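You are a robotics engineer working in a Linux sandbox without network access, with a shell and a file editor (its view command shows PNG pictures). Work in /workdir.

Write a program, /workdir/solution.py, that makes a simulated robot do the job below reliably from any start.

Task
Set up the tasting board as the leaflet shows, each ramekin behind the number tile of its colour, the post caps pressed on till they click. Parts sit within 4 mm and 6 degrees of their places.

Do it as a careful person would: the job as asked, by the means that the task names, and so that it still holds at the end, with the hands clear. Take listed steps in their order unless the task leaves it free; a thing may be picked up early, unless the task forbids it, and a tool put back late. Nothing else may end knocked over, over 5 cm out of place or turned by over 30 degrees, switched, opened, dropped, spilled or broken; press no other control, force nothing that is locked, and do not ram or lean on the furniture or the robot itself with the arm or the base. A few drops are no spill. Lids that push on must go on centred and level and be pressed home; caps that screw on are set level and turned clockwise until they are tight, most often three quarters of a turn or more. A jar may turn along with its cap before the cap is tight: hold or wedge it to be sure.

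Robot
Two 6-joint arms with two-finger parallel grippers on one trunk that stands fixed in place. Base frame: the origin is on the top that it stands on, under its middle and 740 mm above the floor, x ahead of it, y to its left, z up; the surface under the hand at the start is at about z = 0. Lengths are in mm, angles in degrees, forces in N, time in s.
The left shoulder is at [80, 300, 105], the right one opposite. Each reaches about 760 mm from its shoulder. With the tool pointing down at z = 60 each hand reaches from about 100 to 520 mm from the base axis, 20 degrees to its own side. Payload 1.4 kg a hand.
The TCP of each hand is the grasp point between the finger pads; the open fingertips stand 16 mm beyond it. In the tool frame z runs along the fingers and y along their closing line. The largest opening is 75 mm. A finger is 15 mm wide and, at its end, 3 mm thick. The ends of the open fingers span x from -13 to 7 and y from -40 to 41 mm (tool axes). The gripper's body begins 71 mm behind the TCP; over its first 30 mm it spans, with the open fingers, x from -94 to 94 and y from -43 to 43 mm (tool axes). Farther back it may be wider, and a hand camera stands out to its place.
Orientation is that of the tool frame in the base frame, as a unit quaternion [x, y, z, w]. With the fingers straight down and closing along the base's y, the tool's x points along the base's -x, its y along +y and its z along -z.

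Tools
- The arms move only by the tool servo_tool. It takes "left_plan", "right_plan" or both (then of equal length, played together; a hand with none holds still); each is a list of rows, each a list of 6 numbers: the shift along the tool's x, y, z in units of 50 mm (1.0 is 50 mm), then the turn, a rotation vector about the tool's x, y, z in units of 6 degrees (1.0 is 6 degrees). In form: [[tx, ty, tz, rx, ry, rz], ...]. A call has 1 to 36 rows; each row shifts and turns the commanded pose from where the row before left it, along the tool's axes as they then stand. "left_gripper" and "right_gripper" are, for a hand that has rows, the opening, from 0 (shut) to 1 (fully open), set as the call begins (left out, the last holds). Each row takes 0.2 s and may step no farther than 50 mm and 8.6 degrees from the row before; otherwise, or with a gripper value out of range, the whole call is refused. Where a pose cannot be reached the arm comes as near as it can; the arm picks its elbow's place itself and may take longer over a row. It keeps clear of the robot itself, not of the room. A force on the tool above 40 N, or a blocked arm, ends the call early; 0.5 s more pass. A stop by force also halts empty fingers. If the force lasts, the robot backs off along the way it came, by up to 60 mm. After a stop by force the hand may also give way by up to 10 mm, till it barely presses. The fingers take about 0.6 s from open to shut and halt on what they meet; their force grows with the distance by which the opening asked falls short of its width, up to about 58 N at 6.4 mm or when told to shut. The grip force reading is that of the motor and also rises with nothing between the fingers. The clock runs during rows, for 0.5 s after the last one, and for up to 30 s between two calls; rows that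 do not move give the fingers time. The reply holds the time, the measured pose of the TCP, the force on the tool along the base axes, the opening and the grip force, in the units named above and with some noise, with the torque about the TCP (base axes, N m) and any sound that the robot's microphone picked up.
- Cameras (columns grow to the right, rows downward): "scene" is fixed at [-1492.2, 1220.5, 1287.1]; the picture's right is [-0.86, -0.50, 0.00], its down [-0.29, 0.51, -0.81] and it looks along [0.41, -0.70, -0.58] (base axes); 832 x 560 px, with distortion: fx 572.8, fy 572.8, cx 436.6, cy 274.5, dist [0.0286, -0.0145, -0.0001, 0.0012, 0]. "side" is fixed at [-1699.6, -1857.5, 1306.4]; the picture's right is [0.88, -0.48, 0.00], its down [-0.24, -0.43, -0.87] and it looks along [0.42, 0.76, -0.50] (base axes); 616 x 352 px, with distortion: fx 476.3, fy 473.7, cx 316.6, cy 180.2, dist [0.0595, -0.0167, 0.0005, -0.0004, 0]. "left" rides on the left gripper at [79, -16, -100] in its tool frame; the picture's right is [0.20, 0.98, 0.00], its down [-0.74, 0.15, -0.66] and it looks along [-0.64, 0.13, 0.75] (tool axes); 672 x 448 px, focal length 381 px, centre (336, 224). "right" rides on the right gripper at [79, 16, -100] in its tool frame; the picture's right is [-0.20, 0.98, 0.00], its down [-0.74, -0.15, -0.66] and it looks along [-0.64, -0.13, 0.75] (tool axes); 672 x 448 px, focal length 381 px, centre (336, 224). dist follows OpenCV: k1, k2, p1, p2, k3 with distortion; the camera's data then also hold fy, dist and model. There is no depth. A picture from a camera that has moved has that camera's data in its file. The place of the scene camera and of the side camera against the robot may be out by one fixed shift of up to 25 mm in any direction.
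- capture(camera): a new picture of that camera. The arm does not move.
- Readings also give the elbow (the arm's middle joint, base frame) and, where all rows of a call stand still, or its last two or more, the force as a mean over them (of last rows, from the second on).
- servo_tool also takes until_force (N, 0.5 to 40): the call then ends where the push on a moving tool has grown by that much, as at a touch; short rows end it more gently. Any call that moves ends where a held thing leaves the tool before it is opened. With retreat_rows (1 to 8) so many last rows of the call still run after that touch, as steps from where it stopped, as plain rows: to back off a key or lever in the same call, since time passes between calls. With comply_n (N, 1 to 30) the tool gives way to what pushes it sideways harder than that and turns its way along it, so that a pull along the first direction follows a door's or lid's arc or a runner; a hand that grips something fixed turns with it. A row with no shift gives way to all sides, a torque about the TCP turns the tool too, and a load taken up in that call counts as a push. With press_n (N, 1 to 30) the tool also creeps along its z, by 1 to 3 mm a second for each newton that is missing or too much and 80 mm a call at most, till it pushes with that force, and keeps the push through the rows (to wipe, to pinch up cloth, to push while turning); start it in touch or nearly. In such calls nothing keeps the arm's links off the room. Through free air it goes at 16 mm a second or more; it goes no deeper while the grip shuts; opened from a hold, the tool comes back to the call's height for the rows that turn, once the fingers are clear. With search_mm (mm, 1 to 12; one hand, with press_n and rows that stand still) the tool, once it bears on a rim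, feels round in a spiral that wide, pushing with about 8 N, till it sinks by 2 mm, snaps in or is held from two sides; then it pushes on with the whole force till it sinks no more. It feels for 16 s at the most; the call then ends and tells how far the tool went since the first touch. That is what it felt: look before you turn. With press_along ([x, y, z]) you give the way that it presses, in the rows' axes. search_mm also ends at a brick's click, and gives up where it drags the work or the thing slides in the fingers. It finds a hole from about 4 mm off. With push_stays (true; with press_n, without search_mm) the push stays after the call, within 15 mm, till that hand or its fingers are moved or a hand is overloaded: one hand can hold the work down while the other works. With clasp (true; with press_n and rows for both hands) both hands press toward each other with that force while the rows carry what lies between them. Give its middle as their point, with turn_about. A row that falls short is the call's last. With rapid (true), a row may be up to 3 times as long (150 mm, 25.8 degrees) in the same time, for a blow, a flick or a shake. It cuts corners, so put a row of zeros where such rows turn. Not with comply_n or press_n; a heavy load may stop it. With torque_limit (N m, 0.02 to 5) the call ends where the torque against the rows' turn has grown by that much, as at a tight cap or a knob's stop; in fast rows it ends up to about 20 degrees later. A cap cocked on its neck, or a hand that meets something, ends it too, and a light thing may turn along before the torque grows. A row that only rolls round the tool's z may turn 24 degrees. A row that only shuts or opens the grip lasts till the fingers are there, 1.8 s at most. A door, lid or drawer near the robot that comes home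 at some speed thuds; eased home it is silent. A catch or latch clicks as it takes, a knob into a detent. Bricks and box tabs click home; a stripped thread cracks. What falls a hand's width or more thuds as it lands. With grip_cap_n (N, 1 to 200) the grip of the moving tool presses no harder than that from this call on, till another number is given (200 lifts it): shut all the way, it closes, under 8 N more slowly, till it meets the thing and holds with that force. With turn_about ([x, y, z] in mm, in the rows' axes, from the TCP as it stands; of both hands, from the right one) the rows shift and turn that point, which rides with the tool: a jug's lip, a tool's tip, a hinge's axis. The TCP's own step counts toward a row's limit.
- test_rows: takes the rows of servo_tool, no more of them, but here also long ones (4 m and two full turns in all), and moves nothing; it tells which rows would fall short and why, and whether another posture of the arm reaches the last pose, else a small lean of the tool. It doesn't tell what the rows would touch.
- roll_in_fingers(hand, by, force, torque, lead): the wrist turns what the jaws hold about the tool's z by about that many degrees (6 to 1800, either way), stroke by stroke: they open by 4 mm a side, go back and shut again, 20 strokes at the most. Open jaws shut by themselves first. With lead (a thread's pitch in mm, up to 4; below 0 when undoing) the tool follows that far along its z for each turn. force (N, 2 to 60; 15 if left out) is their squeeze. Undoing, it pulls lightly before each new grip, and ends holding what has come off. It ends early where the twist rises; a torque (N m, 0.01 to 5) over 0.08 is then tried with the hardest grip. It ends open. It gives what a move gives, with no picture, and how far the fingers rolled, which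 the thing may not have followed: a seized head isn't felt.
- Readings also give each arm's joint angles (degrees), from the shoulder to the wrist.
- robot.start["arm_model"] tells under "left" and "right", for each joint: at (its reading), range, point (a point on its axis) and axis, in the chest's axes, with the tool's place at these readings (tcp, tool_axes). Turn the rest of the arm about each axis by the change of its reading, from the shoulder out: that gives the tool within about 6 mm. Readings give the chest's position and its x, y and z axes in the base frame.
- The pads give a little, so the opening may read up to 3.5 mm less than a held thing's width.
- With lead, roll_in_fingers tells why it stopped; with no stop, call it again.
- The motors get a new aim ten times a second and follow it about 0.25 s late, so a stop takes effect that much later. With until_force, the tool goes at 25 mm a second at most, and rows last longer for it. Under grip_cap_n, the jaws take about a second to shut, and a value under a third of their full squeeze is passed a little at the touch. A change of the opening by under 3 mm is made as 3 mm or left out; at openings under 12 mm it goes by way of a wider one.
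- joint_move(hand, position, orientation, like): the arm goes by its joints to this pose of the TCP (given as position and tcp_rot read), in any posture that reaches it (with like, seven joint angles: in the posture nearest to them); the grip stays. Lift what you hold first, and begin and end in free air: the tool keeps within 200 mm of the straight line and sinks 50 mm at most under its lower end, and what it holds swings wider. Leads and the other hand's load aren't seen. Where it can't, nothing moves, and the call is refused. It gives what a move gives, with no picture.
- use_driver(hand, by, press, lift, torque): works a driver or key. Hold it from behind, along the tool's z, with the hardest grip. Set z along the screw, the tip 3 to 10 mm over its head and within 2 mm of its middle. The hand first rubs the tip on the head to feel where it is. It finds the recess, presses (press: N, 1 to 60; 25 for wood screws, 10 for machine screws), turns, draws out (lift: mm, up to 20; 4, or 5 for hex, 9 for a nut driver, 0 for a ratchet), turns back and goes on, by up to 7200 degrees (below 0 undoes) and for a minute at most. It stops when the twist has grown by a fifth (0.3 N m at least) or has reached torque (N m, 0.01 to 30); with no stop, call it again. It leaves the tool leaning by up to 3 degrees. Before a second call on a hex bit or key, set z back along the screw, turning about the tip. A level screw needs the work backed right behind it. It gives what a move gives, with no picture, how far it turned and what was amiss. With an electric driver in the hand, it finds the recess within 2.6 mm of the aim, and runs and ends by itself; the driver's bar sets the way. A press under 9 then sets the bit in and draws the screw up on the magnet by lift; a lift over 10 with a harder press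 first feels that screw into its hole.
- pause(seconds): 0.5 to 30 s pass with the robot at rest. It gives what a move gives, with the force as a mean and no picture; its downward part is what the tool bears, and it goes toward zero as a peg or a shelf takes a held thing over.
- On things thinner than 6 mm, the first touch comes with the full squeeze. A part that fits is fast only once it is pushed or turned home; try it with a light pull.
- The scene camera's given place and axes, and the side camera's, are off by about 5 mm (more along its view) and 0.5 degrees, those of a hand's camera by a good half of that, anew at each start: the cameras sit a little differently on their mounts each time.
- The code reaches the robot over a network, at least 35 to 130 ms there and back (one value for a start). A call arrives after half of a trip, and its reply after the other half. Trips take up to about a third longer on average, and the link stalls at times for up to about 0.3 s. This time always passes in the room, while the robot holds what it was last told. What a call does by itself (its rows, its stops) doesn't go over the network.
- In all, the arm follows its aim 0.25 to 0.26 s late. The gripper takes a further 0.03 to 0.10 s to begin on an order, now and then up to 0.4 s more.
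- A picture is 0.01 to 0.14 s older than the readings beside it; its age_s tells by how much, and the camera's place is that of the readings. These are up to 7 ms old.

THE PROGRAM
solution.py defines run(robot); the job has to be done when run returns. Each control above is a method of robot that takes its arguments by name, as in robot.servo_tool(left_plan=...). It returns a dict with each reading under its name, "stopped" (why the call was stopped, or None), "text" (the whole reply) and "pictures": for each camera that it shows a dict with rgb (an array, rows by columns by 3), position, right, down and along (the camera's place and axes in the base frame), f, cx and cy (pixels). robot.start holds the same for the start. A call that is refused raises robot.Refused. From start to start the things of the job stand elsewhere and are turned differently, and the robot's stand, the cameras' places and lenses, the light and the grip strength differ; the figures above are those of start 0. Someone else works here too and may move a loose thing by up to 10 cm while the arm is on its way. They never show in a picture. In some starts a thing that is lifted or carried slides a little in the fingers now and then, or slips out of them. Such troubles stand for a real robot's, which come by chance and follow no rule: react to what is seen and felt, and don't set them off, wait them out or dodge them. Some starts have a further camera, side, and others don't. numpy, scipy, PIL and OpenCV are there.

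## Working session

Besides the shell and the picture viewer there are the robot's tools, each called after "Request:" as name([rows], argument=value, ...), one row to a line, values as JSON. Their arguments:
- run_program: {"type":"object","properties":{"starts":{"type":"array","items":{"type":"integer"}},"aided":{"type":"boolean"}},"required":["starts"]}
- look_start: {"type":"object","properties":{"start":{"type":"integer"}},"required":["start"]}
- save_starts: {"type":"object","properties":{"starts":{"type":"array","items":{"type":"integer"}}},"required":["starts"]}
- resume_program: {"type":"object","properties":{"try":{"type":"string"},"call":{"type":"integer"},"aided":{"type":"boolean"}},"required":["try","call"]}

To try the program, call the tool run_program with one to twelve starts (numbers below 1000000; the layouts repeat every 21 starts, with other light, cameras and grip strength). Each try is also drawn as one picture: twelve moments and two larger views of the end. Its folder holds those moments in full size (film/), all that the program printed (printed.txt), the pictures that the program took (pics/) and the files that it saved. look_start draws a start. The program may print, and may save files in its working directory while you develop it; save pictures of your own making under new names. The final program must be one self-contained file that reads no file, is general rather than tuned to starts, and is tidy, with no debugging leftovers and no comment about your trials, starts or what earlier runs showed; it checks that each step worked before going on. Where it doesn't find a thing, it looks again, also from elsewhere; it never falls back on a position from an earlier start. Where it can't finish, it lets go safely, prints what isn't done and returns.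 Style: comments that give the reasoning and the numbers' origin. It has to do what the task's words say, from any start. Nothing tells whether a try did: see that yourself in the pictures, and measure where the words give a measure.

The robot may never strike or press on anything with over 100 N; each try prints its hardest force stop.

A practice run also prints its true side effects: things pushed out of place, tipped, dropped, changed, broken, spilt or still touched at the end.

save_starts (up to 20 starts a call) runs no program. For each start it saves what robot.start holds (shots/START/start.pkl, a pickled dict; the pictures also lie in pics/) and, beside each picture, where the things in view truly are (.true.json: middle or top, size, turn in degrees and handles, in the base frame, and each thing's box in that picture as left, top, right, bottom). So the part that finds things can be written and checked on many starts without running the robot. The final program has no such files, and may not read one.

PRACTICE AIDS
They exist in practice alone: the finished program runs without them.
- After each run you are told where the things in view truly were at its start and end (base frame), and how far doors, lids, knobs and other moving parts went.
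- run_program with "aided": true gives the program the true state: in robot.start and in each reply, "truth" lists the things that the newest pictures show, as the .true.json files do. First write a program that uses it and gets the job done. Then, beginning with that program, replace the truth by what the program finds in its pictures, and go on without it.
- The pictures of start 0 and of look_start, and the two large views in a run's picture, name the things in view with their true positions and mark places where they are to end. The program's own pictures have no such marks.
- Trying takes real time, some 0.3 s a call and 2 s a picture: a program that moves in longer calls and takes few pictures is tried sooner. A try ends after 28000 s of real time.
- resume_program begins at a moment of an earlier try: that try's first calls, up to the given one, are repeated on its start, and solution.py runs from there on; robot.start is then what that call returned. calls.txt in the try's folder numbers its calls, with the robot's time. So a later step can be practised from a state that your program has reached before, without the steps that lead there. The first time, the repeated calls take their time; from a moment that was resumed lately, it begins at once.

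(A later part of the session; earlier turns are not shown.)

```bash
cd /workdir && cat src/e_world.py src/c_shapes.py
```

```text
from d_sight import *
from b_arm import Arm
from copy import copy


# ---------------------------------------------------------------- knowing where everything is

def doubt(shift, tilt, spin, lift=None):
    """Covariance of a pose from standard deviations: sideways and upward in mm, turns in degrees."""
    return np.diag(np.square([shift, shift, shift if lift is None else lift, tilt * DEG, tilt * DEG, spin * DEG]))


def carried(spread, T):
    """A covariance as it is seen from the pose T."""
    return adjoint(inv(T)) @ spread @ adjoint(inv(T)).T


class Thing:
    """Something with a pose T relative to its parent (None for the table), refined by the filter."""

    def __init__(self, kind, T, parent=None):
        self.kind, self.T, self.parent, self.shape = kind, T, parent, SHAPES.get(kind)
        self.slots, self.colour, self.lost = None, None, False
        self.seat, self.misses = None, 0  # its final place once it is there; looks in a row that missed it

    def line(self):
        """The thing itself and all that it rests on or hangs from."""
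        return [self] + (self.parent.line() if isinstance(self.parent, Thing) else [])


class Hand:
    """The true pose of a tool: its joint readings plus errors that the filter learns. Each joint
    has an offset, a sag per N m of load, some backlash, and a remainder that changes as it moves;
    and the arm's foot, its parent, may sit a little shifted and tilted."""

    kind = "hand"
    SIGMAS = np.array([[0.6, 1.2, 1.5, 3.0, 1.6, 2.2], [0.08] * 6, [0.1] * 6, [0.08] * 6]) * DEG

    def __init__(self, world, arm):
        self.world, self.arm, self.name, self.chain = world, arm, arm.hand, arm.chain
        self.q, self.play, self.width = arm.q.copy(), np.zeros(6), arm.width
        self.now = self.factors(self.q)
        self.slots = world.grow(np.diag(self.SIGMAS.ravel() ** 2))
        world.errors[self.slots[12:18]] = -0.1 * DEG  # a link lags behind its motor
        foot = adjoint(pose(self.chain.base))
        self.parent = world.add(Thing("foot", np.eye(4)), foot @ doubt(12, 0.9, 0.1, 7) @ foot.T)

    def factors(self, q):
        load = self.chain.weight(q) - [0, 5, 5, 0, 0, 0]  # the usual load is part of the offset
        return np.array([np.ones(6), load, self.play, np.ones(6)])

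    def error(self, factors):
        return (self.world.errors[self.slots].reshape(4, 6) * factors).sum(0)

    def true(self):
        return self.q + self.error(self.now)

    def readings(self, path):
        """What the joints will read as they truly go through path."""
        out, at, play = [], self.true(), self.play
        for q in path:
            factors = self.factors(q - self.error(self.now))
            play = factors[2] = np.where(np.abs(q - at) > 0.02 * DEG, np.sign(q - at), play)
            out.append(np.where(np.abs(q - at) > 1e-6, q - self.error(factors), out[-1] if out else self.q))
            at = q
        return out

    def room(self, q):
        return self.chain.room(q - self.error(self.now))

    def fk(self, q):
        return self.parent.T @ self.chain.fk(q)

    def ik(self, T):
        return self.chain.ik(inv(self.parent.T) @ T)


class Eye:
    """A camera where it was for one picture: its hand as it then stood, and its mount."""

    kind = "eye"
    T = property(lambda self: self.camera.T)

    def __init__(self, hand, remainder):
        self.camera, self.slots, self.parent = hand.camera, hand.camera.slots, copy(hand)
        self.parent.slots = np.append(hand.slots[:18], remainder)


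class World:
    """One Kalman filter over both arms' errors, both cameras' mounts and the poses of all things."""

    def __init__(self, arms, start):
        self.P, self.errors, self.things, self.hands = np.zeros((0, 0)), np.zeros(0), [], {}
        self.rng = np.random.default_rng(1)
        self.spare, self.turf = [], []  # free slots of the filter; corners of things where they were found
        self.remainders = [self.grow(np.zeros((6, 6))) for _ in range(24)]  # of the latest views
        for name, arm in arms.items():
            hand = self.hands[name] = Hand(self, arm)
            mount = inv(arm.chain.fk(arm.q)) @ View(start["pictures"][name], name).told
            hand.camera = self.add(Thing("camera", mount, hand), doubt(2.0, 0.25, 0.25, 3.2))
            # Whatever the errors are, the fingertips lie within some millimetres of their reading.
            self.measure(None, hand, arm.chain.fk(arm.q), np.diag([4.0 ** -2] * 3 + [0] * 3))

    def grow(self, spread):
        n, k = len(self.P), len(spread)
        self.P = np.block([[self.P, np.zeros((n, k))], [np.zeros((k, n)), spread]])
        self.errors = np.append(self.errors, np.zeros(k))
        return np.arange(n, n + k)

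    def add(self, thing, spread):
        thing.slots = self.spare.pop() if self.spare else self.grow(spread)
        self.reset(thing, spread)
        self.things.append(thing)
        return thing

    def remove(self, thing):
        self.things.remove(thing)
        self.spare.append(thing.slots)

    def reset(self, thing, spread):
        self.P[thing.slots], self.P[:, thing.slots] = 0, 0
        self.loosen(thing, spread)

    def loosen(self, thing, spread):
        self.P[np.ix_(thing.slots, thing.slots)] += spread

    def save(self):
        return self.P.copy(), self.errors.copy(), [(t, t.T) for t in self.things]

    def restore(self, saved):
        self.P, self.errors = saved[0].copy(), saved[1].copy()
        for thing, T in saved[2]:
            thing.T = T

    def all(self, kind):
        return [t for t in self.things if t.kind == kind]

    def where(self, thing):
        if thing is None:
            return np.eye(4)
        return thing.fk(thing.true()) if thing.kind == "hand" else self.where(thing.parent) @ thing.T

    def sensitivity(self, thing):
        """How the thing moves about the base's origin with each of the filter's unknowns."""
        if thing is None:
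            return np.zeros((6, len(self.P)))
        S = self.sensitivity(thing.parent)
        if thing.kind == "hand":
            screws = adjoint(thing.parent.T) @ thing.chain.screws(thing.true())
            S[:, thing.slots] = np.tile(screws, 4) * thing.now.ravel()
        else:
            S[:, thing.slots] = adjoint(self.where(thing))
        return S

    def between(self, frame, thing):
        """The thing's pose in that frame, and how it moves, in its own axes, with the unknowns."""
        T = self.where(thing)
        return inv(self.where(frame)) @ T, adjoint(inv(T)) @ (self.sensitivity(thing) - self.sensitivity(frame))

    def attach(self, thing, parent):
        """From now on the thing moves with that parent; where it is, and how surely, stays."""
        thing.T, H = self.between(parent, thing)
        thing.parent = parent
        self.P[thing.slots] = H @ self.P
        self.P[:, thing.slots] = self.P @ H.T

    def measure(self, frame, thing, T, information, pull=np.zeros(6)):
        """Takes in that the thing was found at T in that frame."""
        total = np.zeros(len(self.P))
        for _ in range(3):
            expected, H = self.between(frame, thing)
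            gain = self.P @ H.T @ np.linalg.inv(information @ H @ self.P @ H.T + np.eye(6))
            change = gain @ (information @ (offset(expected, T) + H @ total) + pull) - total
            self.errors += change
            for other in self.things:
                other.T = other.T @ twist(change[other.slots])
            total += change
            if np.abs(change).max() < 0.3:
                break
        self.P -= gain @ information @ (H @ self.P)
        self.P = (self.P + self.P.T) / 2

    def moved(self, hand, q):
        """New joint readings: backlash follows the motion, and the remainder is partly forgotten."""
        step = q - hand.q
        hand.play = (hand.play + step / (0.15 * DEG)).clip(-1, 1)
        keep = np.exp(-np.abs(step) / (8 * DEG) - np.abs(step).max() / (30 * DEG) - 0.02)
        slots = hand.slots[18:]
        self.errors[slots] *= keep
        self.P[slots] *= keep[:, None]
        self.P[:, slots] *= keep
        self.P[slots, slots] += (1 - keep ** 2) * Hand.SIGMAS[3] ** 2
        hand.q, hand.now = q.copy(), hand.factors(q)

    def placed(self, without=()):
        return [(t, t.shape, self.where(t)) for t in self.things
                if t.shape and t not in without and not any(u.lost for u in t.line())]

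    def load(self, hand):
        return next((t for t in self.things if t.shape and t.parent is hand), None)

    def other(self, hand):
        return next(h for h in self.hands.values() if h is not hand)

    def body(self, hand, q=None, width=None):
        """The shapes of a hand and its arm, at true joint angles q; the upper arm comes last."""
        q = hand.true() if q is None else q
        T, half = hand.fk(q), (hand.width if width is None else width) / 2
        return ([(hand, shapes[side], T @ pose(np.multiply.outer(half, [0, side, 0]))) for shapes in (FINGERS, SLIDES) for side in (-1, 1)]
                + [(hand, PALM, T), (hand.camera, CAMERA, T @ hand.camera.T)]
                + [(hand.parent, shape, hand.parent.T @ U) for shape, U in zip(LINKS, hand.chain.links(q))][::-1])

    def register(self, view):
        """Gives a new view a place of its own in the filter, so that it can be used later on."""
        hand = self.hands[view.hand]
        own, now = self.remainders.pop(0), hand.slots[18:]
        self.remainders.append(own)
        self.errors[own], self.P[own] = self.errors[now], self.P[now]
        self.P[:, own] = self.P[:, now]
        view.eye = Eye(hand, own)
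        back = inv(self.where(view.eye))
        view.hands = [(owner, shape, back @ T) for h in self.hands.values() for owner, shape, T in self.body(h)
                      if owner not in (hand.camera, hand.parent)]
        return view

    def shake(self, view):
        """Allows that the arm was bent by half a degree more at each joint when it took the view."""
        slots = np.append(view.eye.parent.slots[18:], self.hands[view.hand].slots[18:])
        self.P[np.ix_(slots, slots)] += np.tile(np.eye(6), (2, 2)) * (0.5 * DEG) ** 2

    def see_fingers(self, view):
        """The fingers show where the camera really sits on its hand."""
        hand = self.hands[view.hand]
        both = Shape([Piece(p.corners + [0, side * hand.width / 2, 0]) for side in (-1, 1) for p in FINGERS[side].pieces])
        T, H = self.between(hand.camera, hand)
        others = Solids([item for item in view.hands if item[1] in SLIDES.values()])
        match = Match(view, both, T, H @ self.P @ H.T + doubt(0.3, 0.1, 0.1), others).run(self.rng)
        if match.share > 0.5:
            self.measure(hand.camera, hand, match.T, match.information / 2, match.pull / 2)
        return match

    def expect(self, view, thing, spread=0):
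        """Readies a search for the thing in the view, where and as widely as the filter expects it."""
        T, H = self.between(view.eye, thing)
        back = inv(self.where(view.eye))
        others = Solids([(owner, shape, back @ U) for owner, shape, U in self.placed([thing])] + view.hands)
        return Match(view, thing.shape, T, H @ self.P @ H.T + spread, others)

    def accept(self, thing, match):
        trust = 0.02 if thing.kind == "leaflet" else 1  # its printed lines are easily mixed up
        self.measure(match.view.eye, thing, match.T, trust * match.information, trust * match.pull)

    def confirm(self, thing, views, most=5):
        """Fits the thing in the views that show most of it. Returns the marks found and sought."""
        counts = [self.expect(view, thing).count for view in views]
        found = sought = 0
        for k in np.argsort(counts)[::-1][:most]:
            match = self.expect(views[k], thing).run(self.rng)
            if match.count >= 20:
                found, sought = found + match.found, sought + match.sought
                if match.share > 0.5 and match.surprise < 25:
                    self.accept(thing, match)
        return found, sought

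    def sweep(self, shape, views, low, high, yaws, rest=np.eye(4), count=4):
        """The likeliest poses of a shape that rests anywhere between the corners low and high,
        turned anyhow within yaws: a coarse grid first, then ever finer tries round the best."""
        step, backs = 8, [inv(self.where(view.eye)) for view in views]
        taken = Solids(self.placed())
        arm = np.linalg.norm(apply(rest, shape.corners)[:, :2], axis=1).max()
        spin = np.arange(*yaws, min(0.4, 1.4 * step / arm)) if yaws[1] > yaws[0] else np.array(yaws[:1])
        seeds = np.stack(np.meshgrid(*[np.arange(a, b + 7 * step, 8 * step) for a, b in zip(low, high)], spin), -1).reshape(-1, 3)
        shifts = np.stack(np.meshgrid(*[np.arange(-3.5, 4) * step] * 2, [0]), -1).reshape(-1, 3)
        for reach in (12, 7, 4):
            T = pose(seeds * [1, 1, 0], turn(2, seeds[:, 2])) @ rest
            score, worth = 0, 1
            for view, back in zip(views, backs):
                more = view.evidence(shape, back @ T, shifts @ back[:3, :3].T, reach)
                score, worth = score + more[0], worth + more[1]
            score = score / np.sqrt(worth)[:, None]
            best = np.argsort(-score.ravel())[:3000]
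            tries, score = seeds[best // len(shifts)] + shifts[best % len(shifts)], score.ravel()[best]
            middles = pose(tries * [1, 1, 0], turn(2, tries[:, 2])) @ rest @ np.append(shape.centre, 1)
            peaks, free = [], (taken.gap(middles[:, :3]) > 0).all(0)
            while free.any() and len(peaks) < (count if reach == 4 else 8 * reach):
                peaks.append(free.argmax())
                free &= np.linalg.norm((tries - tries[peaks[-1]]) * [1, 1, arm], axis=1) > (30 if reach == 4 else reach)
            jitter = self.rng.standard_normal((40, 3)) * [1, 1, (len(spin) > 1) / arm] * reach / 3
            seeds, shifts = (tries[peaks, None] + jitter).reshape(-1, 3), np.zeros((1, 3))
        return [(flat(x, y, 0, yaw) @ rest, s) for (x, y, yaw), s in zip(tries[peaks], score[peaks])]

    def choose(self, thing, places, spread, views):
        """Tries the thing at each of the places, give or take spread (in level axes), and leaves it
        at the one that the views bear out best. Returns the marks found and sought there."""
        before, results = self.save(), []
        for T in places:
            self.restore(before)
            thing.T = T
            self.reset(thing, carried(spread, pose(R=T[:3, :3])))
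            found, sought = self.confirm(thing, views)
            results.append((found - 0.5 * sought, found, sought, self.save()))
        best = max(results, key=lambda result: result[0])
        self.restore(best[3])
        return best[1:3]
from a_geom import *
from functools import cached_property
from scipy.spatial import ConvexHull


# ---------------------------------------------------------------- shapes

def along(a, b, step):
    """Points from a to b, about step apart, and the vector from each to the next."""
    n = max(1, int(round(np.linalg.norm(b - a) / step)))
    return a + (b - a) * (np.arange(n)[:, None] + 0.5) / n, np.tile((b - a) / n, (n, 1))


def ring(radius, n):
    angle = (np.arange(n) + 0.5) * 2 * np.pi / n
    return radius * np.stack([np.cos(angle), np.sin(angle), 0 * angle], -1)


def oblong(x, y):
    return np.array([[-x, -y, 0], [x, -y, 0], [x, y, 0], [-x, y, 0]]) / 2


class Piece:
    """A convex solid. A smooth one shows only its outline, any other shows its edges."""

    def __init__(self, corners, smooth=False):
        self.corners, self.smooth = np.array(corners, float), smooth
        self.centre = (self.corners.min(0) + self.corners.max(0)) / 2
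        self.radius = np.linalg.norm(self.corners - self.centre, axis=1).max()
        self.edges = []  # start, end and the normals of the two faces that meet there
        if smooth:
            normals = np.vstack([ring(1, 12) @ turn(2, 15 * DEG), [[0, 0, 1], [0, 0, -1]]])
        else:
            hull = ConvexHull(self.corners)
            faces = hull.equations[:, :3]
            normals = np.unique(faces.round(4) + 0.0, axis=0)
            for i, others in enumerate(hull.neighbors):
                for k, j in enumerate(others):
                    if i < j and faces[i] @ faces[j] < 0.97:
                        self.edges.append((*self.corners[np.delete(hull.simplices[i], k)], faces[i], faces[j]))
        self.planes = np.column_stack([normals, -(self.corners @ normals.T).max(0)])

    def skin(self, step):
        """Points all over the surface, about step apart."""
        low, high = self.corners.min(0), self.corners.max(0)
        axes = [np.linspace(a, b, int(np.ceil((b - a) / step)) + 1) for a, b in zip(low, high)]
        points = np.stack(np.meshgrid(*axes), -1).reshape(-1, 3)
        points = points[np.abs((points @ self.planes[:, :3].T + self.planes[:, 3]).max(1)) < 0.6 * step]
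        for _ in range(4):
            gap = points @ self.planes[:, :3].T + self.planes[:, 3]
            points = points - self.planes[gap.argmax(1), :3] * gap.max(1)[:, None]
        points = np.vstack([along(a, b, step)[0] for a, b, _, _ in self.edges] + [points])
        points = points[np.unique(np.round(points / (0.7 * step)), axis=0, return_index=True)[1]]
        return points if self.smooth else np.vstack([self.corners, points])


def box(x, y, z):
    """A block between the given bounds; a single number stands for a centred length."""
    x, y, z = [(-s / 2, s / 2) if np.isscalar(s) else s for s in (x, y, z)]
    return Piece([[a, b, c] for a in x for b in y for c in z])


def lathe(profile, squash=1.0):
    """The solid that a profile of (radius, height) sweeps about z, flattened along y by squash."""
    return Piece(np.vstack([ring(r, 48) * [1, squash, 1] + [0, 0, z] for r, z in profile]), smooth=True)


def rim(loop, at, wall=0):
    """The edges of a level loop. With wall 1 or -1 they only count where the wall below them,
    facing out or in, is seen as well."""
    loop, up = loop + at, np.array([0, 0, 1.0])
    return [(a, b, up, wall * unit(np.cross(b - a, up)) if wall else up)
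            for a, b in zip(loop, np.roll(loop, -1, 0))]


class Solids:
    """Placed shapes, for asking what they hide and how near things come to them."""

    def __init__(self, placed):
        centres, radii, planes = [], [], []
        for _, shape, T in placed:
            back = inv(T)
            for piece in shape.pieces:
                centres.append(apply(T, piece.centre))
                radii.append(piece.radius)
                planes.append(np.resize(piece.planes @ back, (14, 4)))
        self.centres, self.radii = np.reshape(centres, (-1, 3)), np.array(radii)
        self.planes = np.reshape(planes, (-1, 14, 4))

    def bar(self, solids, grow=0):
        """Adds solids, given by their planes, that are in the way but hide nothing."""
        for planes in solids:
            self.planes = np.vstack([self.planes, [np.resize(planes, (14, 4)) - [0, 0, 0, grow]]])

    def hide(self, eye, points, grow, skip=None):
        """Which points lie behind a solid that is grown by that many mm."""
        hidden = np.zeros(len(points), bool)
        if not len(points):
            return hidden
        rays = points - eye
        to = self.centres - eye
        share = (to @ rays.T / (rays * rays).sum(1)).clip(0, 1)
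        near = ((to * to).sum(1)[:, None] - 2 * share * (to @ rays.T) + share ** 2 * (rays * rays).sum(1)
                < (self.radii[:, None] + abs(grow) + 1) ** 2)
        if skip is not None:
            near &= ~skip
        for k in np.flatnonzero(near.any(1)):
            planes, which = self.planes[k], near[k] & ~hidden
            start, rate = planes[:, :3] @ eye + planes[:, 3] - grow, rays[which] @ planes[:, :3].T
            cut = -start / np.where(np.abs(rate) < 1e-9, 1e-9, rate)
            enter = np.where(rate <= -1e-9, cut, 0).max(1).clip(0, None)
            hidden[which] = enter < np.where(rate > -1e-9, cut, 1).min(1).clip(None, 1)
        return hidden

    def gap(self, points):
        """How far each point is at least from each solid (solids x points); negative inside."""
        return (self.planes[..., :3] @ points.T + self.planes[..., 3:]).max(1)

    def gaps(self, shape, T, reach):
        """For each pose of a shape, how far it stays from all the solids, up to reach."""
        least = np.full(len(T), float(reach))
        near = self.gap(T[:, :3, :3] @ shape.centre + T[:, :3, 3]) < shape.radius + reach
        solid, which = np.nonzero(near)
        patches, middles, sizes = shape.skin
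        for first in range(0, len(solid), 4000):
            batch = slice(first, first + 4000)
            planes = self.planes[solid[batch]] @ T[which[batch]]
            pair, patch = np.nonzero((planes @ middles.T).max(1) < sizes + reach)
            np.minimum.at(least, which[batch][pair], (planes[pair] @ patches[patch]).max(1).min(1))
        return least


class Shape:
    """Convex pieces, and rims (of holes, say) that lie on the first of them."""

    def __init__(self, pieces, rims=(), step=6):
        self.pieces, self.rims, self.step = pieces, rims, step
        self.corners = np.vstack([p.corners for p in pieces])
        self.centre = (self.corners.min(0) + self.corners.max(0)) / 2
        self.radius = np.linalg.norm(self.corners - self.centre, axis=1).max()
        lines = [([e], i, True) for i, p in enumerate(pieces) for e in p.edges] + [(r, 0, False) for r in rims]
        rows = [np.zeros((0, 15))]
        for number, (edges, piece, border) in enumerate(lines):
            for a, b, one, other in edges:
                points, steps = along(a, b, 1.0)
                rows.append(np.hstack([points, steps, np.tile([*one, *other, number, piece, border], (len(points), 1))]))
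        self.marks, self.lines = np.vstack(rows), len(lines)
        self.solid, self.glimpses = Solids([(None, self, np.eye(4))]), {}

    @cached_property
    def surface(self):
        return np.vstack([p.skin(self.step) for p in self.pieces])

    @cached_property
    def skin(self):
        """Points of the surface in patches of 16 neighbours, with each patch's middle and radius."""
        todo, patches = [self.surface], []
        while todo:
            points = todo.pop()
            if len(points) > 16:
                points = points[np.argsort(points[:, np.ptp(points, axis=0).argmax()])]
                todo += np.split(points, [16 * ((len(points) + 31) // 32)])
            else:
                patches.append(np.resize(np.column_stack([points, np.ones(len(points))]), (16, 4)))
        middles = (np.min(patches, 1) + np.max(patches, 1)) / 2
        return np.swapaxes(patches, 1, 2), middles, np.linalg.norm(patches - middles[:, None], axis=2).max(1)

    def outline(self, eye, f, px):
        """What an eye at that place sees of the shape, about px pixels apart: points, directions
        and the line that each belongs to."""
        m = self.marks
        ray = unit(eye - m[:, :3])
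        one, other = (ray * m[:, 6:9]).sum(1), (ray * m[:, 9:12]).sum(1)
        crease, border = np.minimum(one, other) > 0.1, (one * other < 0) & (m[:, 14] > 0)
        rows = [m[crease | border][:, [0, 1, 2, 3, 4, 5, 12, 13]]]
        for i, piece in enumerate(self.pieces):
            if piece.smooth:
                ahead = unit(piece.centre - eye)
                side = unit(np.cross(ahead, [0.01, 0.02, 1]))
                seen = (piece.corners - eye) @ np.array([side, np.cross(ahead, side), ahead]).T
                hull = cv2.convexHull((1000 * seen[:, :2] / seen[:, 2:]).astype(np.float32), returnPoints=False)[:, 0]
                loop = piece.corners[np.append(hull, hull[0])]
                run = np.append(0, np.linalg.norm(np.diff(loop, axis=0), axis=1).cumsum())
                stops = np.linspace(0, run[-1], int(run[-1] / 0.7) + 2)
                loop = np.column_stack([np.interp(stops, run, c) for c in loop.T])
                steps = np.diff(loop, axis=0)
                quarter = np.round(np.arctan2(steps @ side, steps @ np.cross(ahead, side)) / (np.pi / 2)) % 4
                rows.append(np.column_stack([loop[:-1] + steps / 2, steps, self.lines + 4 * i + quarter,
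                                             np.full(len(steps), i)]))
        m = np.vstack(rows)
        ray = m[:, :3] - eye
        length = np.linalg.norm(np.cross(m[:, 3:6], ray), axis=1) / (ray * ray).sum(1) * f
        m = m[np.diff(np.floor(length.cumsum() / px), prepend=0) > 0]
        m = m[~self.solid.hide(eye, m[:, :3], 0.2, m[:, 7] == np.arange(len(self.pieces))[:, None])]
        return m[:, :3], unit(m[:, 3:6]), m[:, 6].astype(int)

    def glimpse(self, eyes, count):
        """That many outline points and directions for each eye, cached by the way it looks."""
        keys, which = np.unique(np.round(unit(eyes - self.centre) * 4) @ [1, 9, 81], return_inverse=True)
        for k, key in enumerate(keys):
            if (key, count) not in self.glimpses:
                eye = self.centre + 400 * unit(eyes[which == k] - self.centre).mean(0)
                points, directions, lines = self.outline(eye, 380, 2)
                run = np.cumsum(np.bincount(lines)[lines] ** -0.5)  # short lines tell the most
                chosen = np.searchsorted(run, (np.arange(count) + 0.5) / count * run[-1])
                self.glimpses[key, count] = np.hstack([points, directions])[chosen].astype(np.float32)
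        return np.array([self.glimpses[key, count] for key in keys])[which]


# All sizes are in mm and were measured by fitting edges in calibrated pictures. Each thing's origin
# lies in the middle of its foot; x is its length (to the robot's right on the board), z is up.
BOARD_TOP = 24
COLUMNS = (-114, -38, 38, 114)  # of recesses, slots and spoon holes
POST_X, RAIL_Y, RECESS_Y, SLOT_Y = 156, 52, -6, -56
BOWL = [(12 * np.cos(a), 114 + 17 * np.sin(a)) for a in np.linspace(-1.5, 1.5, 21)]
SHEET = turn(0, 62 * DEG)  # the leaflet is an A3 sheet that leans back, with a dark panel low on the right
SHAPES = {
    "board": Shape([box(348, 140, (0, BOARD_TOP))],
                   [rim(ring(27.75, 48), (x, RECESS_Y, BOARD_TOP), -1) for x in COLUMNS]
                   + [rim(oblong(41, 7), (x, SLOT_Y, BOARD_TOP)) for x in COLUMNS]
                   + [rim(ring(4.6, 24), (x, RAIL_Y, BOARD_TOP)) for x in COLUMNS]
                   + [rim(oblong(14.6, 14.6), (x, RAIL_Y, BOARD_TOP)) for x in (-POST_X, POST_X)]),
    "rail": Shape([box(344, 24, (0.2, 11.8))],
                  [rim(ring(4.9, 24), (x, 0, 11.8)) for x in COLUMNS]
                  + [rim(ring(5.5, 24), (x, 0, 11.8)) for x in (-POST_X, POST_X)]),
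    "post": Shape([box(19.7, 19.7, (14, 62.9)), box(13.8, 13.8, (0, 14.5)), lathe([(5, 62), (5, 84.6), (3.9, 85.8)])]),
    "cap": Shape([lathe([(10, 0), (10.3, 0.7), (10.3, 13), (9, 15.4), (5.5, 17.1), (0.1, 17.8)])]),
    "ramekin": Shape([lathe([(26.3, 32.4), (27.15, 33.2), (26.1, 34.1)]), lathe([(24.8, 0), (26.45, 1.5), (26.45, 32.8)])],
                     [rim(ring(24.95, 48), (0, 0, 34.2))]),
    "spoon": Shape([lathe([(4, 0), (4, 100)]), lathe(BOWL, 0.23)]),
    "tile": Shape([box(39.4, 5.5, (0, 35.9))]),
    "post stand": Shape([box(115.7, 35.8, (0, 19.8))]),
    "spoon stand": Shape([box(224.3, 40, (0, 32))]),
    "tile stand": Shape([box(270.5, 29.8, (0, 13.6))]),
    "leaflet": Shape([Piece(box(420, (0, 297), (-0.6, 0)).corners @ SHEET.T)],
                     [[(SHEET @ a, SHEET @ b, SHEET[:, 2], SHEET[:, 2])] for a, b, _, _ in rim(oblong(171, 66.5), (101, 45.5, 0))]),
}
# Where the parts sit in their stands.
SEATS = {"post": [flat(x, 0, 6) for x in (-36, 36)],
         "spoon": [flat(x, 0, 5, np.pi / 2) for x in (-90, -30, 30, 90)],
         "tile": [flat(x, 0, 5) for x in (-108, -36, 36, 108)]}
STEM = Shape([lathe([(4, 0), (4, 75)])])  # as much of a spoon as looks the same however it is spun


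def finger(side):
    """One finger in the tool frame with its pad at y = 0: a thin tip and a wedge behind it."""
    tip, knee, root = ([(x, side * y, z) for x in (5.8, 0.92 * z - 20.2) for y in (0.47 - 0.048 * z, outer)]
                       for z, outer in ((15.6, 2.8), (-11.3, 7.55), (-52, 24.7)))
    return Shape([Piece(tip + knee), Piece(knee + root)])


FINGERS = {side: finger(side) for side in (-1, 1)}
SLIDES = {side: Shape([box((-76, 6), (3 * side, 25 * side), (-62, -52)),
                       box((-80, 6), (-35 * side, 25 * side), (-72, -62))], step=12) for side in (-1, 1)}
PALM = Shape([box((-94, 7), 90, (-80, -70)), box((-94, 24), 90, (-101, -80)), box((-76, -12), 64, (-195, -101)),
              box((-12, 80), 40, (-132, -110))], step=14)  # the last piece stands for the camera's stalk
CAMERA = Shape([box(28, 28, (-26, 3))], step=10)  # in the camera's own frame
LINKS = [Shape([box(x, 80, (-40, z))], step=30) for x, z in ((80, 300), ((-85, 40), 285), (80, 105))]
TRUNK = Shape([lathe([(55, 0), (55, 45)]), lathe([(22, 45), (22, 700)])])
FOOT = Shape([box(104, 104, (0, 25)), lathe([(48, 25), (48, 130)])])
```

```bash
cd /workdir && cat src/d_sight.py; cat dev/harness.py dev/build.py dev/stub.py dev/smoke.py
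```

```text
from c_shapes import *


# ---------------------------------------------------------------- seeing

class View:
    """A hand camera's picture, reduced to its sharp edges, sorted by their direction."""

    BINS = 12

    def __init__(self, picture, hand):
        self.hand, self.rgb = hand, np.asarray(picture["rgb"])
        self.f, self.middle = picture["f"], np.array([picture["cx"], picture["cy"]])
        axes = np.column_stack([picture[k] for k in ("right", "down", "along")])
        self.told = pose(picture["position"], Rotation.from_matrix(axes).as_matrix())
        image = np.log(self.rgb.astype(np.float32) + 30)  # contrast then counts alike in light and shade
        fine, angle = self.slope(image, 0.8)
        broad = self.slope(image, 2.5)[0]
        y, x = np.mgrid[:fine.shape[0], :fine.shape[1]].astype(np.float32)
        dx, dy = np.cos(angle), np.sin(angle)
        before, after = (cv2.remap(fine, x + s * dx, y + s * dy, cv2.INTER_LINEAR) for s in (-1, 1))
        # Wood grain and shadows are soft, so their slope hardly grows at the finer scale. The
        # picture's median slope stands for its noise.
        edge = (fine >= before) & (fine > after) & (fine > max(0.012, 2.5 * np.median(fine))) & (fine > 1.45 * broad)
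        edge[:2] = edge[-2:] = edge[:, :2] = edge[:, -2:] = False
        shift = 0.5 * (before - after)[edge] / (before + after - 2 * fine)[edge]
        self.points = np.column_stack([x[edge] + shift * dx[edge], y[edge] + shift * dy[edge]])
        self.angles, self.pixels = angle[edge], np.argwhere(edge)
        self.cache = {}

    @staticmethod
    def slope(image, blur):
        """Strength and direction of the steepest change of colour."""
        image = cv2.GaussianBlur(image, (0, 0), blur)
        gx, gy = (cv2.Sobel(image, cv2.CV_32F, *d, scale=1 / 8) for d in ((1, 0), (0, 1)))
        xx, yy, xy = (cv2.transform(g, np.full((1, 3), 1 / 3)) for g in (gx * gx, gy * gy, gx * gy))
        return np.sqrt((xx + yy + np.hypot(xx - yy, 2 * xy)) / 2), np.arctan2(2 * xy, xx - yy) / 2

    def maps(self):
        """For each direction and pixel: the distance to the nearest such edge, and which it is."""
        if "maps" not in self.cache:
            gaps, nearest = [], []
            for b in range(self.BINS):
                chosen = np.flatnonzero(np.abs(np.sin(self.angles - b * np.pi / self.BINS)) < 0.28)
                blank = np.ones(self.rgb.shape[:2], np.uint8)
                blank[tuple(self.pixels[chosen].T)] = 0
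                gap, label = cv2.distanceTransformWithLabels(blank, cv2.DIST_L2, 3, labelType=cv2.DIST_LABEL_PIXEL)
                gaps.append(np.minimum(gap * 4, 255).astype(np.uint8))
                nearest.append(np.append(0, chosen).astype(np.uint16)[label])
            self.cache["maps"] = np.array(gaps), np.array(nearest)
        return self.cache["maps"]

    def covered(self, placed):
        """Which pixels the placed shapes (in the camera's frame) cover."""
        mask = np.zeros(self.rgb.shape[:2], np.uint8)
        for _, shape, T in placed:
            for piece in shape.pieces:
                X = apply(T, piece.corners)
                if (X[:, 2] > 10).all():
                    cv2.fillConvexPoly(mask, cv2.convexHull(self.project(X).round().astype(np.int32)), 1)
        return mask > 0

    def evidence(self, shape, seeds, shifts, reach):
        """How much better than by chance the shape's outline meets edges within reach pixels, for
        each pose (in the camera's frame) and each shift of it. What is hidden counts as nothing."""
        if reach not in self.cache:
            near = (1 - self.maps()[0][:, ::2, ::2] / np.float32(4 * reach)).clip(0, None)
            gain = np.array([n - 0.8 * cv2.blur(n, (31, 31)) - 0.15 for n in near])
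            gain[:, cv2.dilate(self.covered(self.hands).astype(np.uint8), np.ones((9, 9)))[::2, ::2] > 0] = 0
            gain[:, [0, -1]] = gain[:, :, [0, -1]] = 0
            self.cache[reach] = (100 * gain).astype(np.int8)
        gain, score = self.cache[reach], np.zeros((len(seeds), len(shifts)))
        centres = seeds[:, :3, :3] @ shape.centre + seeds[:, :3, 3]
        seen = (centres[:, 2] > 70) & self.inside(self.project(centres), -150 * (shape.radius + 80) / centres[:, 2])
        for batch in np.array_split(np.flatnonzero(seen), 1 + seen.sum() * len(shifts) // 5000):
            if len(batch):
                T = seeds[batch].astype(np.float32)
                marks = shape.glimpse(inv(T)[:, :3, 3], 48 if len(shifts) > 1 else 120)
                X = T[:, :3, :3] @ marks[..., :3].transpose(0, 2, 1) + T[:, :3, 3:]
                D = T[:, :3, :3] @ marks[..., 3:].transpose(0, 2, 1)
                run = D[:, :2] * X[:, 2:] - X[:, :2] * D[:, 2:]
                bins = np.round(np.arctan2(run[:, 0], -run[:, 1]) / np.pi * self.BINS).astype(np.int32) % self.BINS
                x, y, z = (X[:, None, k] + shifts[:, k, None].astype(np.float32) for k in range(3))
                scale = np.float32(self.f / 2) / z.clip(20, None)
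                u, v = ((c * scale + np.float32(m / 2 + 0.5)).clip(0, n - 1).astype(np.int32)
                        for c, m, n in zip((x, y), self.middle, gain.shape[:0:-1]))
                score[batch] = gain.ravel()[(bins[:, None] * gain.shape[1] + v) * gain.shape[2] + u].mean(2)
        worth = 300 / np.maximum(centres[:, 2], 300)  # far views tell less
        return score * worth[:, None] / 100, worth * self.inside(self.project(centres)) * seen

    def project(self, points):
        return points[..., :2] / np.maximum(points[..., 2:], 1) * self.f + self.middle

    def inside(self, uv, margin=3):
        h, w = self.rgb.shape[:2]
        return (uv[..., 0] > margin) & (uv[..., 0] < w - margin) & (uv[..., 1] > margin) & (uv[..., 1] < h - margin)

    def cells(self, uv, bins):
        h, w = self.rgb.shape[:2]
        return (bins * h + (uv[..., 1] + 0.5).astype(int).clip(0, h - 1)) * w + (uv[..., 0] + 0.5).astype(int).clip(0, w - 1)

    def place(self, T, points, directions):
        """Pixels, normals and direction bins of a shape's marks, with T its pose in the camera."""
        X = apply(T, points)
        uv = self.project(X)
        normal = unit(self.project(X + 0.1 * directions @ T[:3, :3].T) - uv) @ np.array([[0, 1], [-1, 0]])
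        return uv, normal, np.round(np.arctan2(normal[:, 1], normal[:, 0]) / np.pi * self.BINS).astype(int) % self.BINS

    def motion(self, T, points):
        """How those pixels move with a small motion of the shape in its own frame (N x 2 x 6)."""
        X = apply(T, points)
        rows = (T[None, :2, :3] - (X[:, :2] / X[:, 2:])[:, :, None] * T[2, :3]) * (self.f / X[:, 2])[:, None, None]
        return np.concatenate([rows, np.cross(points[:, None], rows)], 2)


class Match:
    """Fits one shape to a view's edges. T is its expected pose in the camera, spread the
    covariance of that pose in its own frame, others what may hide it (in the camera's frame)."""

    def __init__(self, view, shape, T, spread, others):
        self.view, self.shape, self.expected, self.others = view, shape, T, others
        self.spread = spread + np.diag([1e-4] * 3 + [1e-9] * 3)
        self.trust = np.linalg.inv(self.spread)
        self.sample(T)
        self.T, self.share, self.found, self.sought, self.surprise = T, 0.0, 0, self.votes.sum(), 0.0

    def sample(self, T):
        eye = inv(T)[:3, 3]
        px = np.clip(self.view.f * self.shape.radius / np.linalg.norm(eye - self.shape.centre) / 18, 1.5, 4)
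        points, directions, lines = self.shape.outline(eye, self.view.f, px)
        X = apply(T, points)
        keep = (X[:, 2] > 20) & self.view.inside(self.view.project(X))
        keep[keep] = ~self.others.hide(np.zeros(3), X[keep], 0.9)
        self.points, self.directions, self.lines = points[keep], directions[keep], lines[keep]
        self.count = len(self.points)
        self.votes = np.minimum(1, 20 / np.bincount(self.lines)[self.lines])  # long lines fit too easily

    def guesses(self, rng):
        """Likely poses to start from: random ones are weeded and bred at ever finer scales."""
        few = slice(None, None, max(1, self.count // 150))
        points = self.points[few]
        uv, normal, bins = self.view.place(self.expected, points, self.directions[few])
        root = np.linalg.cholesky(self.spread)
        moves = self.view.motion(self.expected, points) @ root
        blur = np.sqrt((np.einsum("ni,nij->nj", normal, moves) ** 2).sum(1).mean())
        if blur < 0.7:
            return [self.expected], 2.5
        gaps, size = self.view.maps()[0].ravel(), 1.0
        tries = np.vstack([np.zeros(6), 1.2 * rng.standard_normal((int(np.clip(250 * blur, 500, 4000)), 6))])
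        while True:
            reach = max(2.0, 0.8 * blur * size)
            gap = gaps[self.view.cells(uv + (tries @ moves.reshape(-1, 6).T).reshape(len(tries), -1, 2), bins)]
            score = (1 - gap / (4 * reach)).clip(0, None) @ self.votes[few] / self.votes[few].sum() - 0.003 * (tries ** 2).sum(1)
            best = tries[np.argsort(-score)[:max(25, len(tries) // 25)]]
            if blur * size < 1.5:
                break
            size *= 0.55
            tries = np.vstack([best, np.repeat(best, 24, 0) + 0.7 * size * rng.standard_normal((24 * len(best), 6))])
        chosen = []
        for x in best:
            if len(chosen) < 3 and all(np.sqrt(((moves @ (x - y)) ** 2).sum(1).mean()) > 2 for y in chosen):
                chosen.append(x)
        return [self.expected @ twist(root @ x) for x in chosen], 3.0 + 0.15 * blur

    def settle(self, T, reach):
        """Gauss-Newton steps towards the nearest edges, with a shrinking reach in pixels."""
        for step in range(7):
            if step in (0, 3):
                self.sample(T)
            if self.count < 8:
                return None
            uv, normal, bins = self.view.place(T, self.points, self.directions)
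            to = self.view.points[self.view.maps()[1].ravel()[self.view.cells(uv, bins)]] - uv
            miss = (to * normal).sum(1)
            scale = max(1.3, reach * 0.75 ** step)
            weight = (1 - (miss / scale) ** 2).clip(0, None) ** 2 * (np.linalg.norm(to, axis=1) < scale + 1.5)
            hit = (np.abs(miss) < 1) & (weight > 0)
            # Each mark is good to 0.4 px, but a whole line may be drawn 0.25 px off.
            weight /= 0.4 ** 2 + 0.25 ** 2 * np.bincount(self.lines, weight)[self.lines]
            J = np.einsum("ni,nij->nj", normal, self.view.motion(T, self.points))
            A, b, x = J.T @ (J * weight[:, None]), J.T @ (weight * miss), offset(self.expected, T)
            if step < 6:
                T = T @ twist(np.linalg.solve(A + self.trust, b - self.trust @ x))
        return dict(T=T, information=A, pull=b, found=self.votes @ hit, sought=self.votes.sum(),
                    share=self.votes @ hit / self.votes.sum(), surprise=x @ self.trust @ x,
                    marks=(uv, hit, miss, self.lines, self.points))

    def run(self, rng):
        if self.count >= 8:
            starts, reach = self.guesses(rng)
            fits = [fit for fit in (self.settle(T, reach) for T in starts) if fit]
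            if fits:
                self.__dict__.update(max(fits, key=lambda fit: fit["share"] - 0.004 * fit["surprise"]))
        return self
import sys,os,time,pickle,json,traceback
sys.path[:0]=['/workdir/dev','/workdir/src']
import h_job
from h_job import *
np.set_printoptions(precision=2,suppress=True,linewidth=200)
F=None;DEPTH=[0];R=None
def log(*a):
    F.write('%3d %s'%(R.n,'  '*DEPTH[0])+' '.join(str(x) for x in a)+'\n');F.flush()
class Proxy:
    def __init__(s,robot): s.r=robot;s.start=robot.start;s.Refused=robot.Refused;s.n=0;s.last=robot.start;s.wait=0;s.pics=0
    def __getattr__(s,n):
        def call(**k):
            t=time.time();r=getattr(s.r,n)(**k);s.wait+=time.time()-t;s.n+=1;s.last={**s.last,**r};s.pics+=n=='capture'
            if s.last['t']>CFG.get('tmax',2600): raise RuntimeError('dev cutoff')
            if n!='capture':
                ex=[l for l in r['text'].split('\n') if l and not (l.startswith(('t:','left_','right_','chest')) or 'joints allow' in l)]
                if ex or r['stopped']: log('TEXT',r['stopped'],ex)
            return r
        return call
def name(a):
    if isinstance(a,Hand): return a.name
    if isinstance(a,Thing): return a.kind+('' if a.colour is None else str(a.colour))
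    if isinstance(a,Place): return 'at%s'%a.T[:3,3].round()
    if isinstance(a,Grip): return 'grip(w%d p%d)'%(a.width,np.arccos(min(1,-a.tool[2,2]))/DEG)
    if isinstance(a,(int,float,str)): return str(round(a,2) if isinstance(a,float) else a)
    return ''
def e6(e): return '[%.2f %.2f %.2f | %.2f %.2f %.2f]'%(*e[:3],*(e[3:]/DEG))
def overlay(J,view,res,path):
    k=2;im=cv2.resize((np.clip(view.rgb/255.,0,1)**.75*255).astype(np.uint8)[:,:,::-1],None,fx=k,fy=k,interpolation=cv2.INTER_CUBIC)
    for t,m in res.items():
        if hasattr(m,'marks'):
            for u,h in zip((m.marks[0]+.5)*k-.5,m.marks[1]):
                cv2.circle(im,tuple(int(a) for a in np.round(u*8)),8,((0,255,0) if m.good else (255,255,0)) if h else (0,0,255),-1,cv2.LINE_AA,3)
    cv2.imwrite(path,im[::-1,::-1],[cv2.IMWRITE_JPEG_QUALITY,85])
TN={'board':'tasting board','rail':'spoon rail','ramekin':'tasting ramekin','cap':'post cap','tile':'number tile','post':'rail post','spoon':'tasting spoon'}
def truths():
    t=R.last.get('truth') or []
    return t.get('things',[]) if isinstance(t,dict) else t
class Dev(Job):
    focus=None
    def play(s,hand,action,*a,**k):
        q0=hand.arm.q.copy();aim0=hand.arm.aim.copy();l0=hand.arm.learnt.copy();sent=[];send=hand.arm.send
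        def spy(aims,**m): sent.append(np.array(aims));return send(aims,**m)
        hand.arm.send=spy
        try: super().play(hand,action,*a,**k)
        finally:
            A=hand.arm;x='';del A.send
            with open('moves.pkl','ab') as f: pickle.dump(dict(n=R.n,hand=hand.name,action=action,a=a,k=k,q0=q0,aim0=aim0,learnt=l0,sent=sent,q=A.q,stopped=A.stopped,load=getattr(s.world.load(hand),'kind',None),reply={u:v for u,v in R.last.items() if u.startswith(hand.name) or u=='t'}),f)
            if action=='follow': x='n%d dq%s err%s'%(len(a[0]),(a[0][-1]-q0)/DEG,(A.q-a[0][-1])/DEG)
            if action=='grip': x='%s -> %.1f'%(a,A.width)
            if action=='push': x='%s dq%s'%(a[1],(A.q-q0)/DEG)
            if CFG.get('moves',1): log(hand.name[0],action,x,'F',np.round(R.last.get(hand.name+'_ft_force',[0])).astype(int),s.state())
    def state(s):
        if not s.focus: return ''
        part,place=s.focus
        return 'E'+e6(s.error(part,place))
    def look(s,hand):
        res=super().look(hand);view=s.views[-1]
        sg=''
        if s.focus: sg='sig%s'%np.sqrt(s.blur(*s.focus)[0].diagonal())
        log('LOOK',hand.name[0],' '.join('%s:%d/%d%s%s'%(name(t).replace(' stand','S'),m.found,m.sought,'' if m.good else '!','~'*m.strayed+('(s%d)'%m.surprise if m.surprise>15 else '')) for t,m in res.items() if m.sought>8),s.state(),sg)
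        if CFG.get('ov',1): overlay(s,view,res,'ov/%03d.jpg'%R.n)
        T=truths()
        if T and s.focus:
            part=s.focus[0];B=[t for t in T if t['name']==TN['board']];c=apply(s.world.where(part),part.shape.centre)
            P=sorted([t for t in T if t['name']==TN[part.kind]],key=lambda t:np.linalg.norm(t['centre']-c))
            if B: s.B=B[0]
            if P and hasattr(s,'B'):
                TB=flat(*s.B['centre'][:2],0,s.B['yaw']*DEG)
                log('  truth in board',apply(inv(TB),P[0]['centre']),'yaw',P[0]['yaw']-s.B['yaw'],'est',apply(inv(s.board.T),c))
        return res
    def __setattr__(s,k,v):
        if k=='trouble' and v is not None:
            log('MISHAP',v)
            if not isinstance(v,Trouble): log(''.join(traceback.format_exception(v)))
            v=str(v)
        object.__setattr__(s,k,v)
    def put(s,hand,part,place):
        s.focus=(part,place)
        try: return super().put(hand,part,place)
        finally: s.focus=None
    def plan(s,kind):
        if not any(s.world.load(h) for h in s.hands) and CFG.get('ck',1):
            for v in s.views: v.cache.clear()
            s.robot=None
            for h in s.hands: h.arm.robot=None
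            pickle.dump(s,open('ck/%03d.pkl'%R.n,'wb'));s.link()
        log('==== PLAN',kind,'t=%.0f real=%.0f wait=%.0f pics=%d'%(R.last['t'],time.time()-T0,R.wait,R.pics))
        return super().plan(kind)
    def link(s):
        s.robot=R
        for h in s.hands: h.arm.robot=R
def wrap(n):
    f=getattr(Dev,n)
    def g(s,*a,**k):
        log(n,*[x for x in map(name,a) if x]);DEPTH[0]+=1
        try: r=f(s,*a,**k)
        except Trouble as e:
            if not hasattr(e,'told'): e.told=1;log('TROUBLE',e)
            raise
        finally: DEPTH[0]-=1
        if n in('peck','locate','inspect','review'): log(n,'->',r if n!='locate' else (round(r[1],2),r[0][:2,3]))
        return r
    setattr(Dev,n,g)
for n in('take','put','peck','watch','let_go','travel','make_room','regain','find','locate','press','seek','unload','set_down','inspect','review','finish'):
    if hasattr(Dev,n): wrap(n)
def main(robot,**cfg):
    global F,R,CFG,T0
    CFG=cfg;T0=time.time();R=Proxy(robot);F=open('log.txt','w')
    for d in('ov','ck'): os.makedirs(d,exist_ok=True)
    try:
        if cfg.get('resume'):
            J=pickle.load(open(cfg['resume'],'rb'));J.link();R.n=int(os.path.basename(cfg['resume'])[:-4])
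            for t in J.world.things: t.shape=SHAPES.get(t.kind)
        else: J=Dev(R)
        if cfg.get('script'): cfg['script'](J)
        else:
            try: J.work()
            except (Trouble,ValueError) as e: J.trouble=e
            J.finish()
            for t in J.world.things:
                if t.seat: log('FINAL',name(t),e6(J.error(t,t.seat)))
    except Exception: log(traceback.format_exc());print(traceback.format_exc()[-100:])
    log('END t=%.0f real=%.0f wait=%.0f pics=%d'%(R.last['t'],time.time()-T0,R.wait,R.pics))
"""concatenates src into one self-contained file"""
import glob,re,sys
HEAD=open('/workdir/src/head.txt').read()
body=[]
for f in sorted(glob.glob('/workdir/src/?_*.py')):
    s=''.join(l for l in open(f) if not re.match(r'(import|from) \S+',l))
    body.append(s.strip('\n'))
open(sys.argv[1] if sys.argv[1:] else '/workdir/solution.py','w').write(HEAD+'\n'+'\n\n\n'.join(body)+'\n')
import sys; sys.path[:0]=['/workdir/dev','/workdir/src']
import harness
def run(robot): harness.main(robot)
import sys; sys.path[:0]=['/workdir/dev','/workdir/src']
import harness
def run(robot): harness.main(robot,tmax=170)
```

```bash
cd /workdir && cat dev/ed.py dev/t37.py dev/t41.py dev/brief.sh dev/pk.sh; grep -n "finds no way" runs/020_start*/log.txt | head -20
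```

```text
def sub(f,a,b):
    f='/workdir/'+f;s=open(f).read(); assert s.count(a)==1,(f,s.count(a),a); open(f,'w').write(s.replace(a,b))
def between(f,a,b,new):
    """replace from the start of a up to (not including) b"""
    f='/workdir/'+f;s=open(f).read(); assert s.count(a)==1,(f,s.count(a),a); i=s.index(a); j=s.index(b,i+1) if b else len(s); open(f,'w').write(s[:i]+new+s[j:])
import sys,pickle
sys.path[:0]=['/workdir/dev','/workdir/src']
import harness
from harness import *
def loadck(p):
    J=pickle.load(open('/workdir/runs/'+p,'rb'));J.__class__=Job
    for t in J.world.things: t.shape=SHAPES.get(t.kind)
    return J
if __name__=='__main__':
    J=loadck(sys.argv[1]);W=J.world;kind=sys.argv[2]
    parts=W.all(kind)
    print('board',J.board.T[:3,3],heading(J.board.T)/DEG)
    for p in [J.home(t) for t in parts]+J.places()[kind]:
        T=J.pose(p);print(T[:3,3],heading(T)/DEG)
        for h in J.hands:
            c=stances(Space(W,h,parts,other=False,fence=False),parts[0],T,p.rise,GRIPS[kind])[0]
            print('  ',h.name[0],' '.join('%4.1f'%x if np.isfinite(x) else '   -' for x in c))
    for h in J.hands: print(h.error(h.now)/DEG)
from fake import *
J=loadjob(8);J.__class__=Fake;J.out='';J.calls=J.looks=0
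tr=Fake.travel
def travel(s,hand,goal,*a,**k):
    try: return tr(s,hand,goal,*a,**k)
    except Trouble:
        W=s.world;ends=np.array([hand.true(),goal]);print(ends/DEG,hand.fk(ends)[:,:3,3],hand.width,hand.room(ends))
        for kw in({},dict(other=False),dict(fence=False)): print(kw,Space(W,hand,**kw).clearance(ends))
        sp=Space(W,hand)
        print([sp.solids.gaps(sh,T,30).round() for _,sh,T in W.body(hand,ends)])
        raise RuntimeError
Fake.travel=travel
np.set_printoptions(precision=1,suppress=True,linewidth=200)
try: J.step('ramekin')
except RuntimeError: pass
#!/bin/bash
# brief.sh run from to : compact log
awk -v a=$2 -v b=$3 '$1>=a && $1<=b' /workdir/runs/$1/log.txt | grep -v "travel \|let_go\| ease " | sed -E 's/ dq\[[^]]*\]//; s/ err\[[^]]*\]//; s/(LOOK . [^ ]+ [^ ]+ [^ ]+) .* (E\[)/\1 \2/; s/ +/ /g; s/truth in board/T/' | cut -c1-${4:-150}
#!/bin/bash
# pk.sh run from to : only looks, truths and the state after each peck
awk -v a=$2 -v b=$3 '$1>=a && $1<=b' /workdir/runs/$1/log.txt | awk '/peck ->/{print prev, $4} /LOOK|truth|MISHAP/{print} {prev=$0}' | sed -E 's/ dq\[[^]]*\]//; s/ err\[[^]]*\]//; s/ follow n.//; s/ F \[[^]]*\]//; s/(LOOK . [^ ]+ [^ ]+ [^ ]+ [^ ]+) .* (E\[)/\1 \2/; s/ +/ /g; s/truth in board/T/; s/(\.[0-9])[0-9]/\1/g; s/ sig.*//' | cut -c1-${4:-150}
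runs/020_start10/log.txt:611:440       TROUBLE the right arm finds no way
runs/020_start10/log.txt:612:440 MISHAP the right arm finds no way
runs/020_start3/log.txt:182:116     TROUBLE the left arm finds no way
runs/020_start3/log.txt:183:116 MISHAP the left arm finds no way
runs/020_start3/log.txt:188:117       TROUBLE the left arm finds no way
runs/020_start3/log.txt:189:117 MISHAP the left arm finds no way
runs/020_start3/log.txt:194:118       TROUBLE the left arm finds no way
runs/020_start3/log.txt:195:118 MISHAP the left arm finds no way
runs/020_start3/log.txt:229:139     TROUBLE the left arm finds no way
runs/020_start3/log.txt:230:139 MISHAP the left arm finds no way
runs/020_start3/log.txt:237:141       TROUBLE the left arm finds no way
runs/020_start3/log.txt:238:141 MISHAP the left arm finds no way
runs/020_start3/log.txt:243:142       TROUBLE the left arm finds no way
runs/020_start3/log.txt:244:142 MISHAP the left arm finds no way
runs/020_start3/log.txt:278:163     TROUBLE the left arm finds no way
runs/020_start3/log.txt:279:163 MISHAP the left arm finds no way
runs/020_start3/log.txt:284:164       TROUBLE the left arm finds no way
runs/020_start3/log.txt:285:164 MISHAP the left arm finds no way
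runs/020_start3/log.txt:290:165       TROUBLE the left arm finds no way
runs/020_start3/log.txt:291:165 MISHAP the left arm finds no way
```

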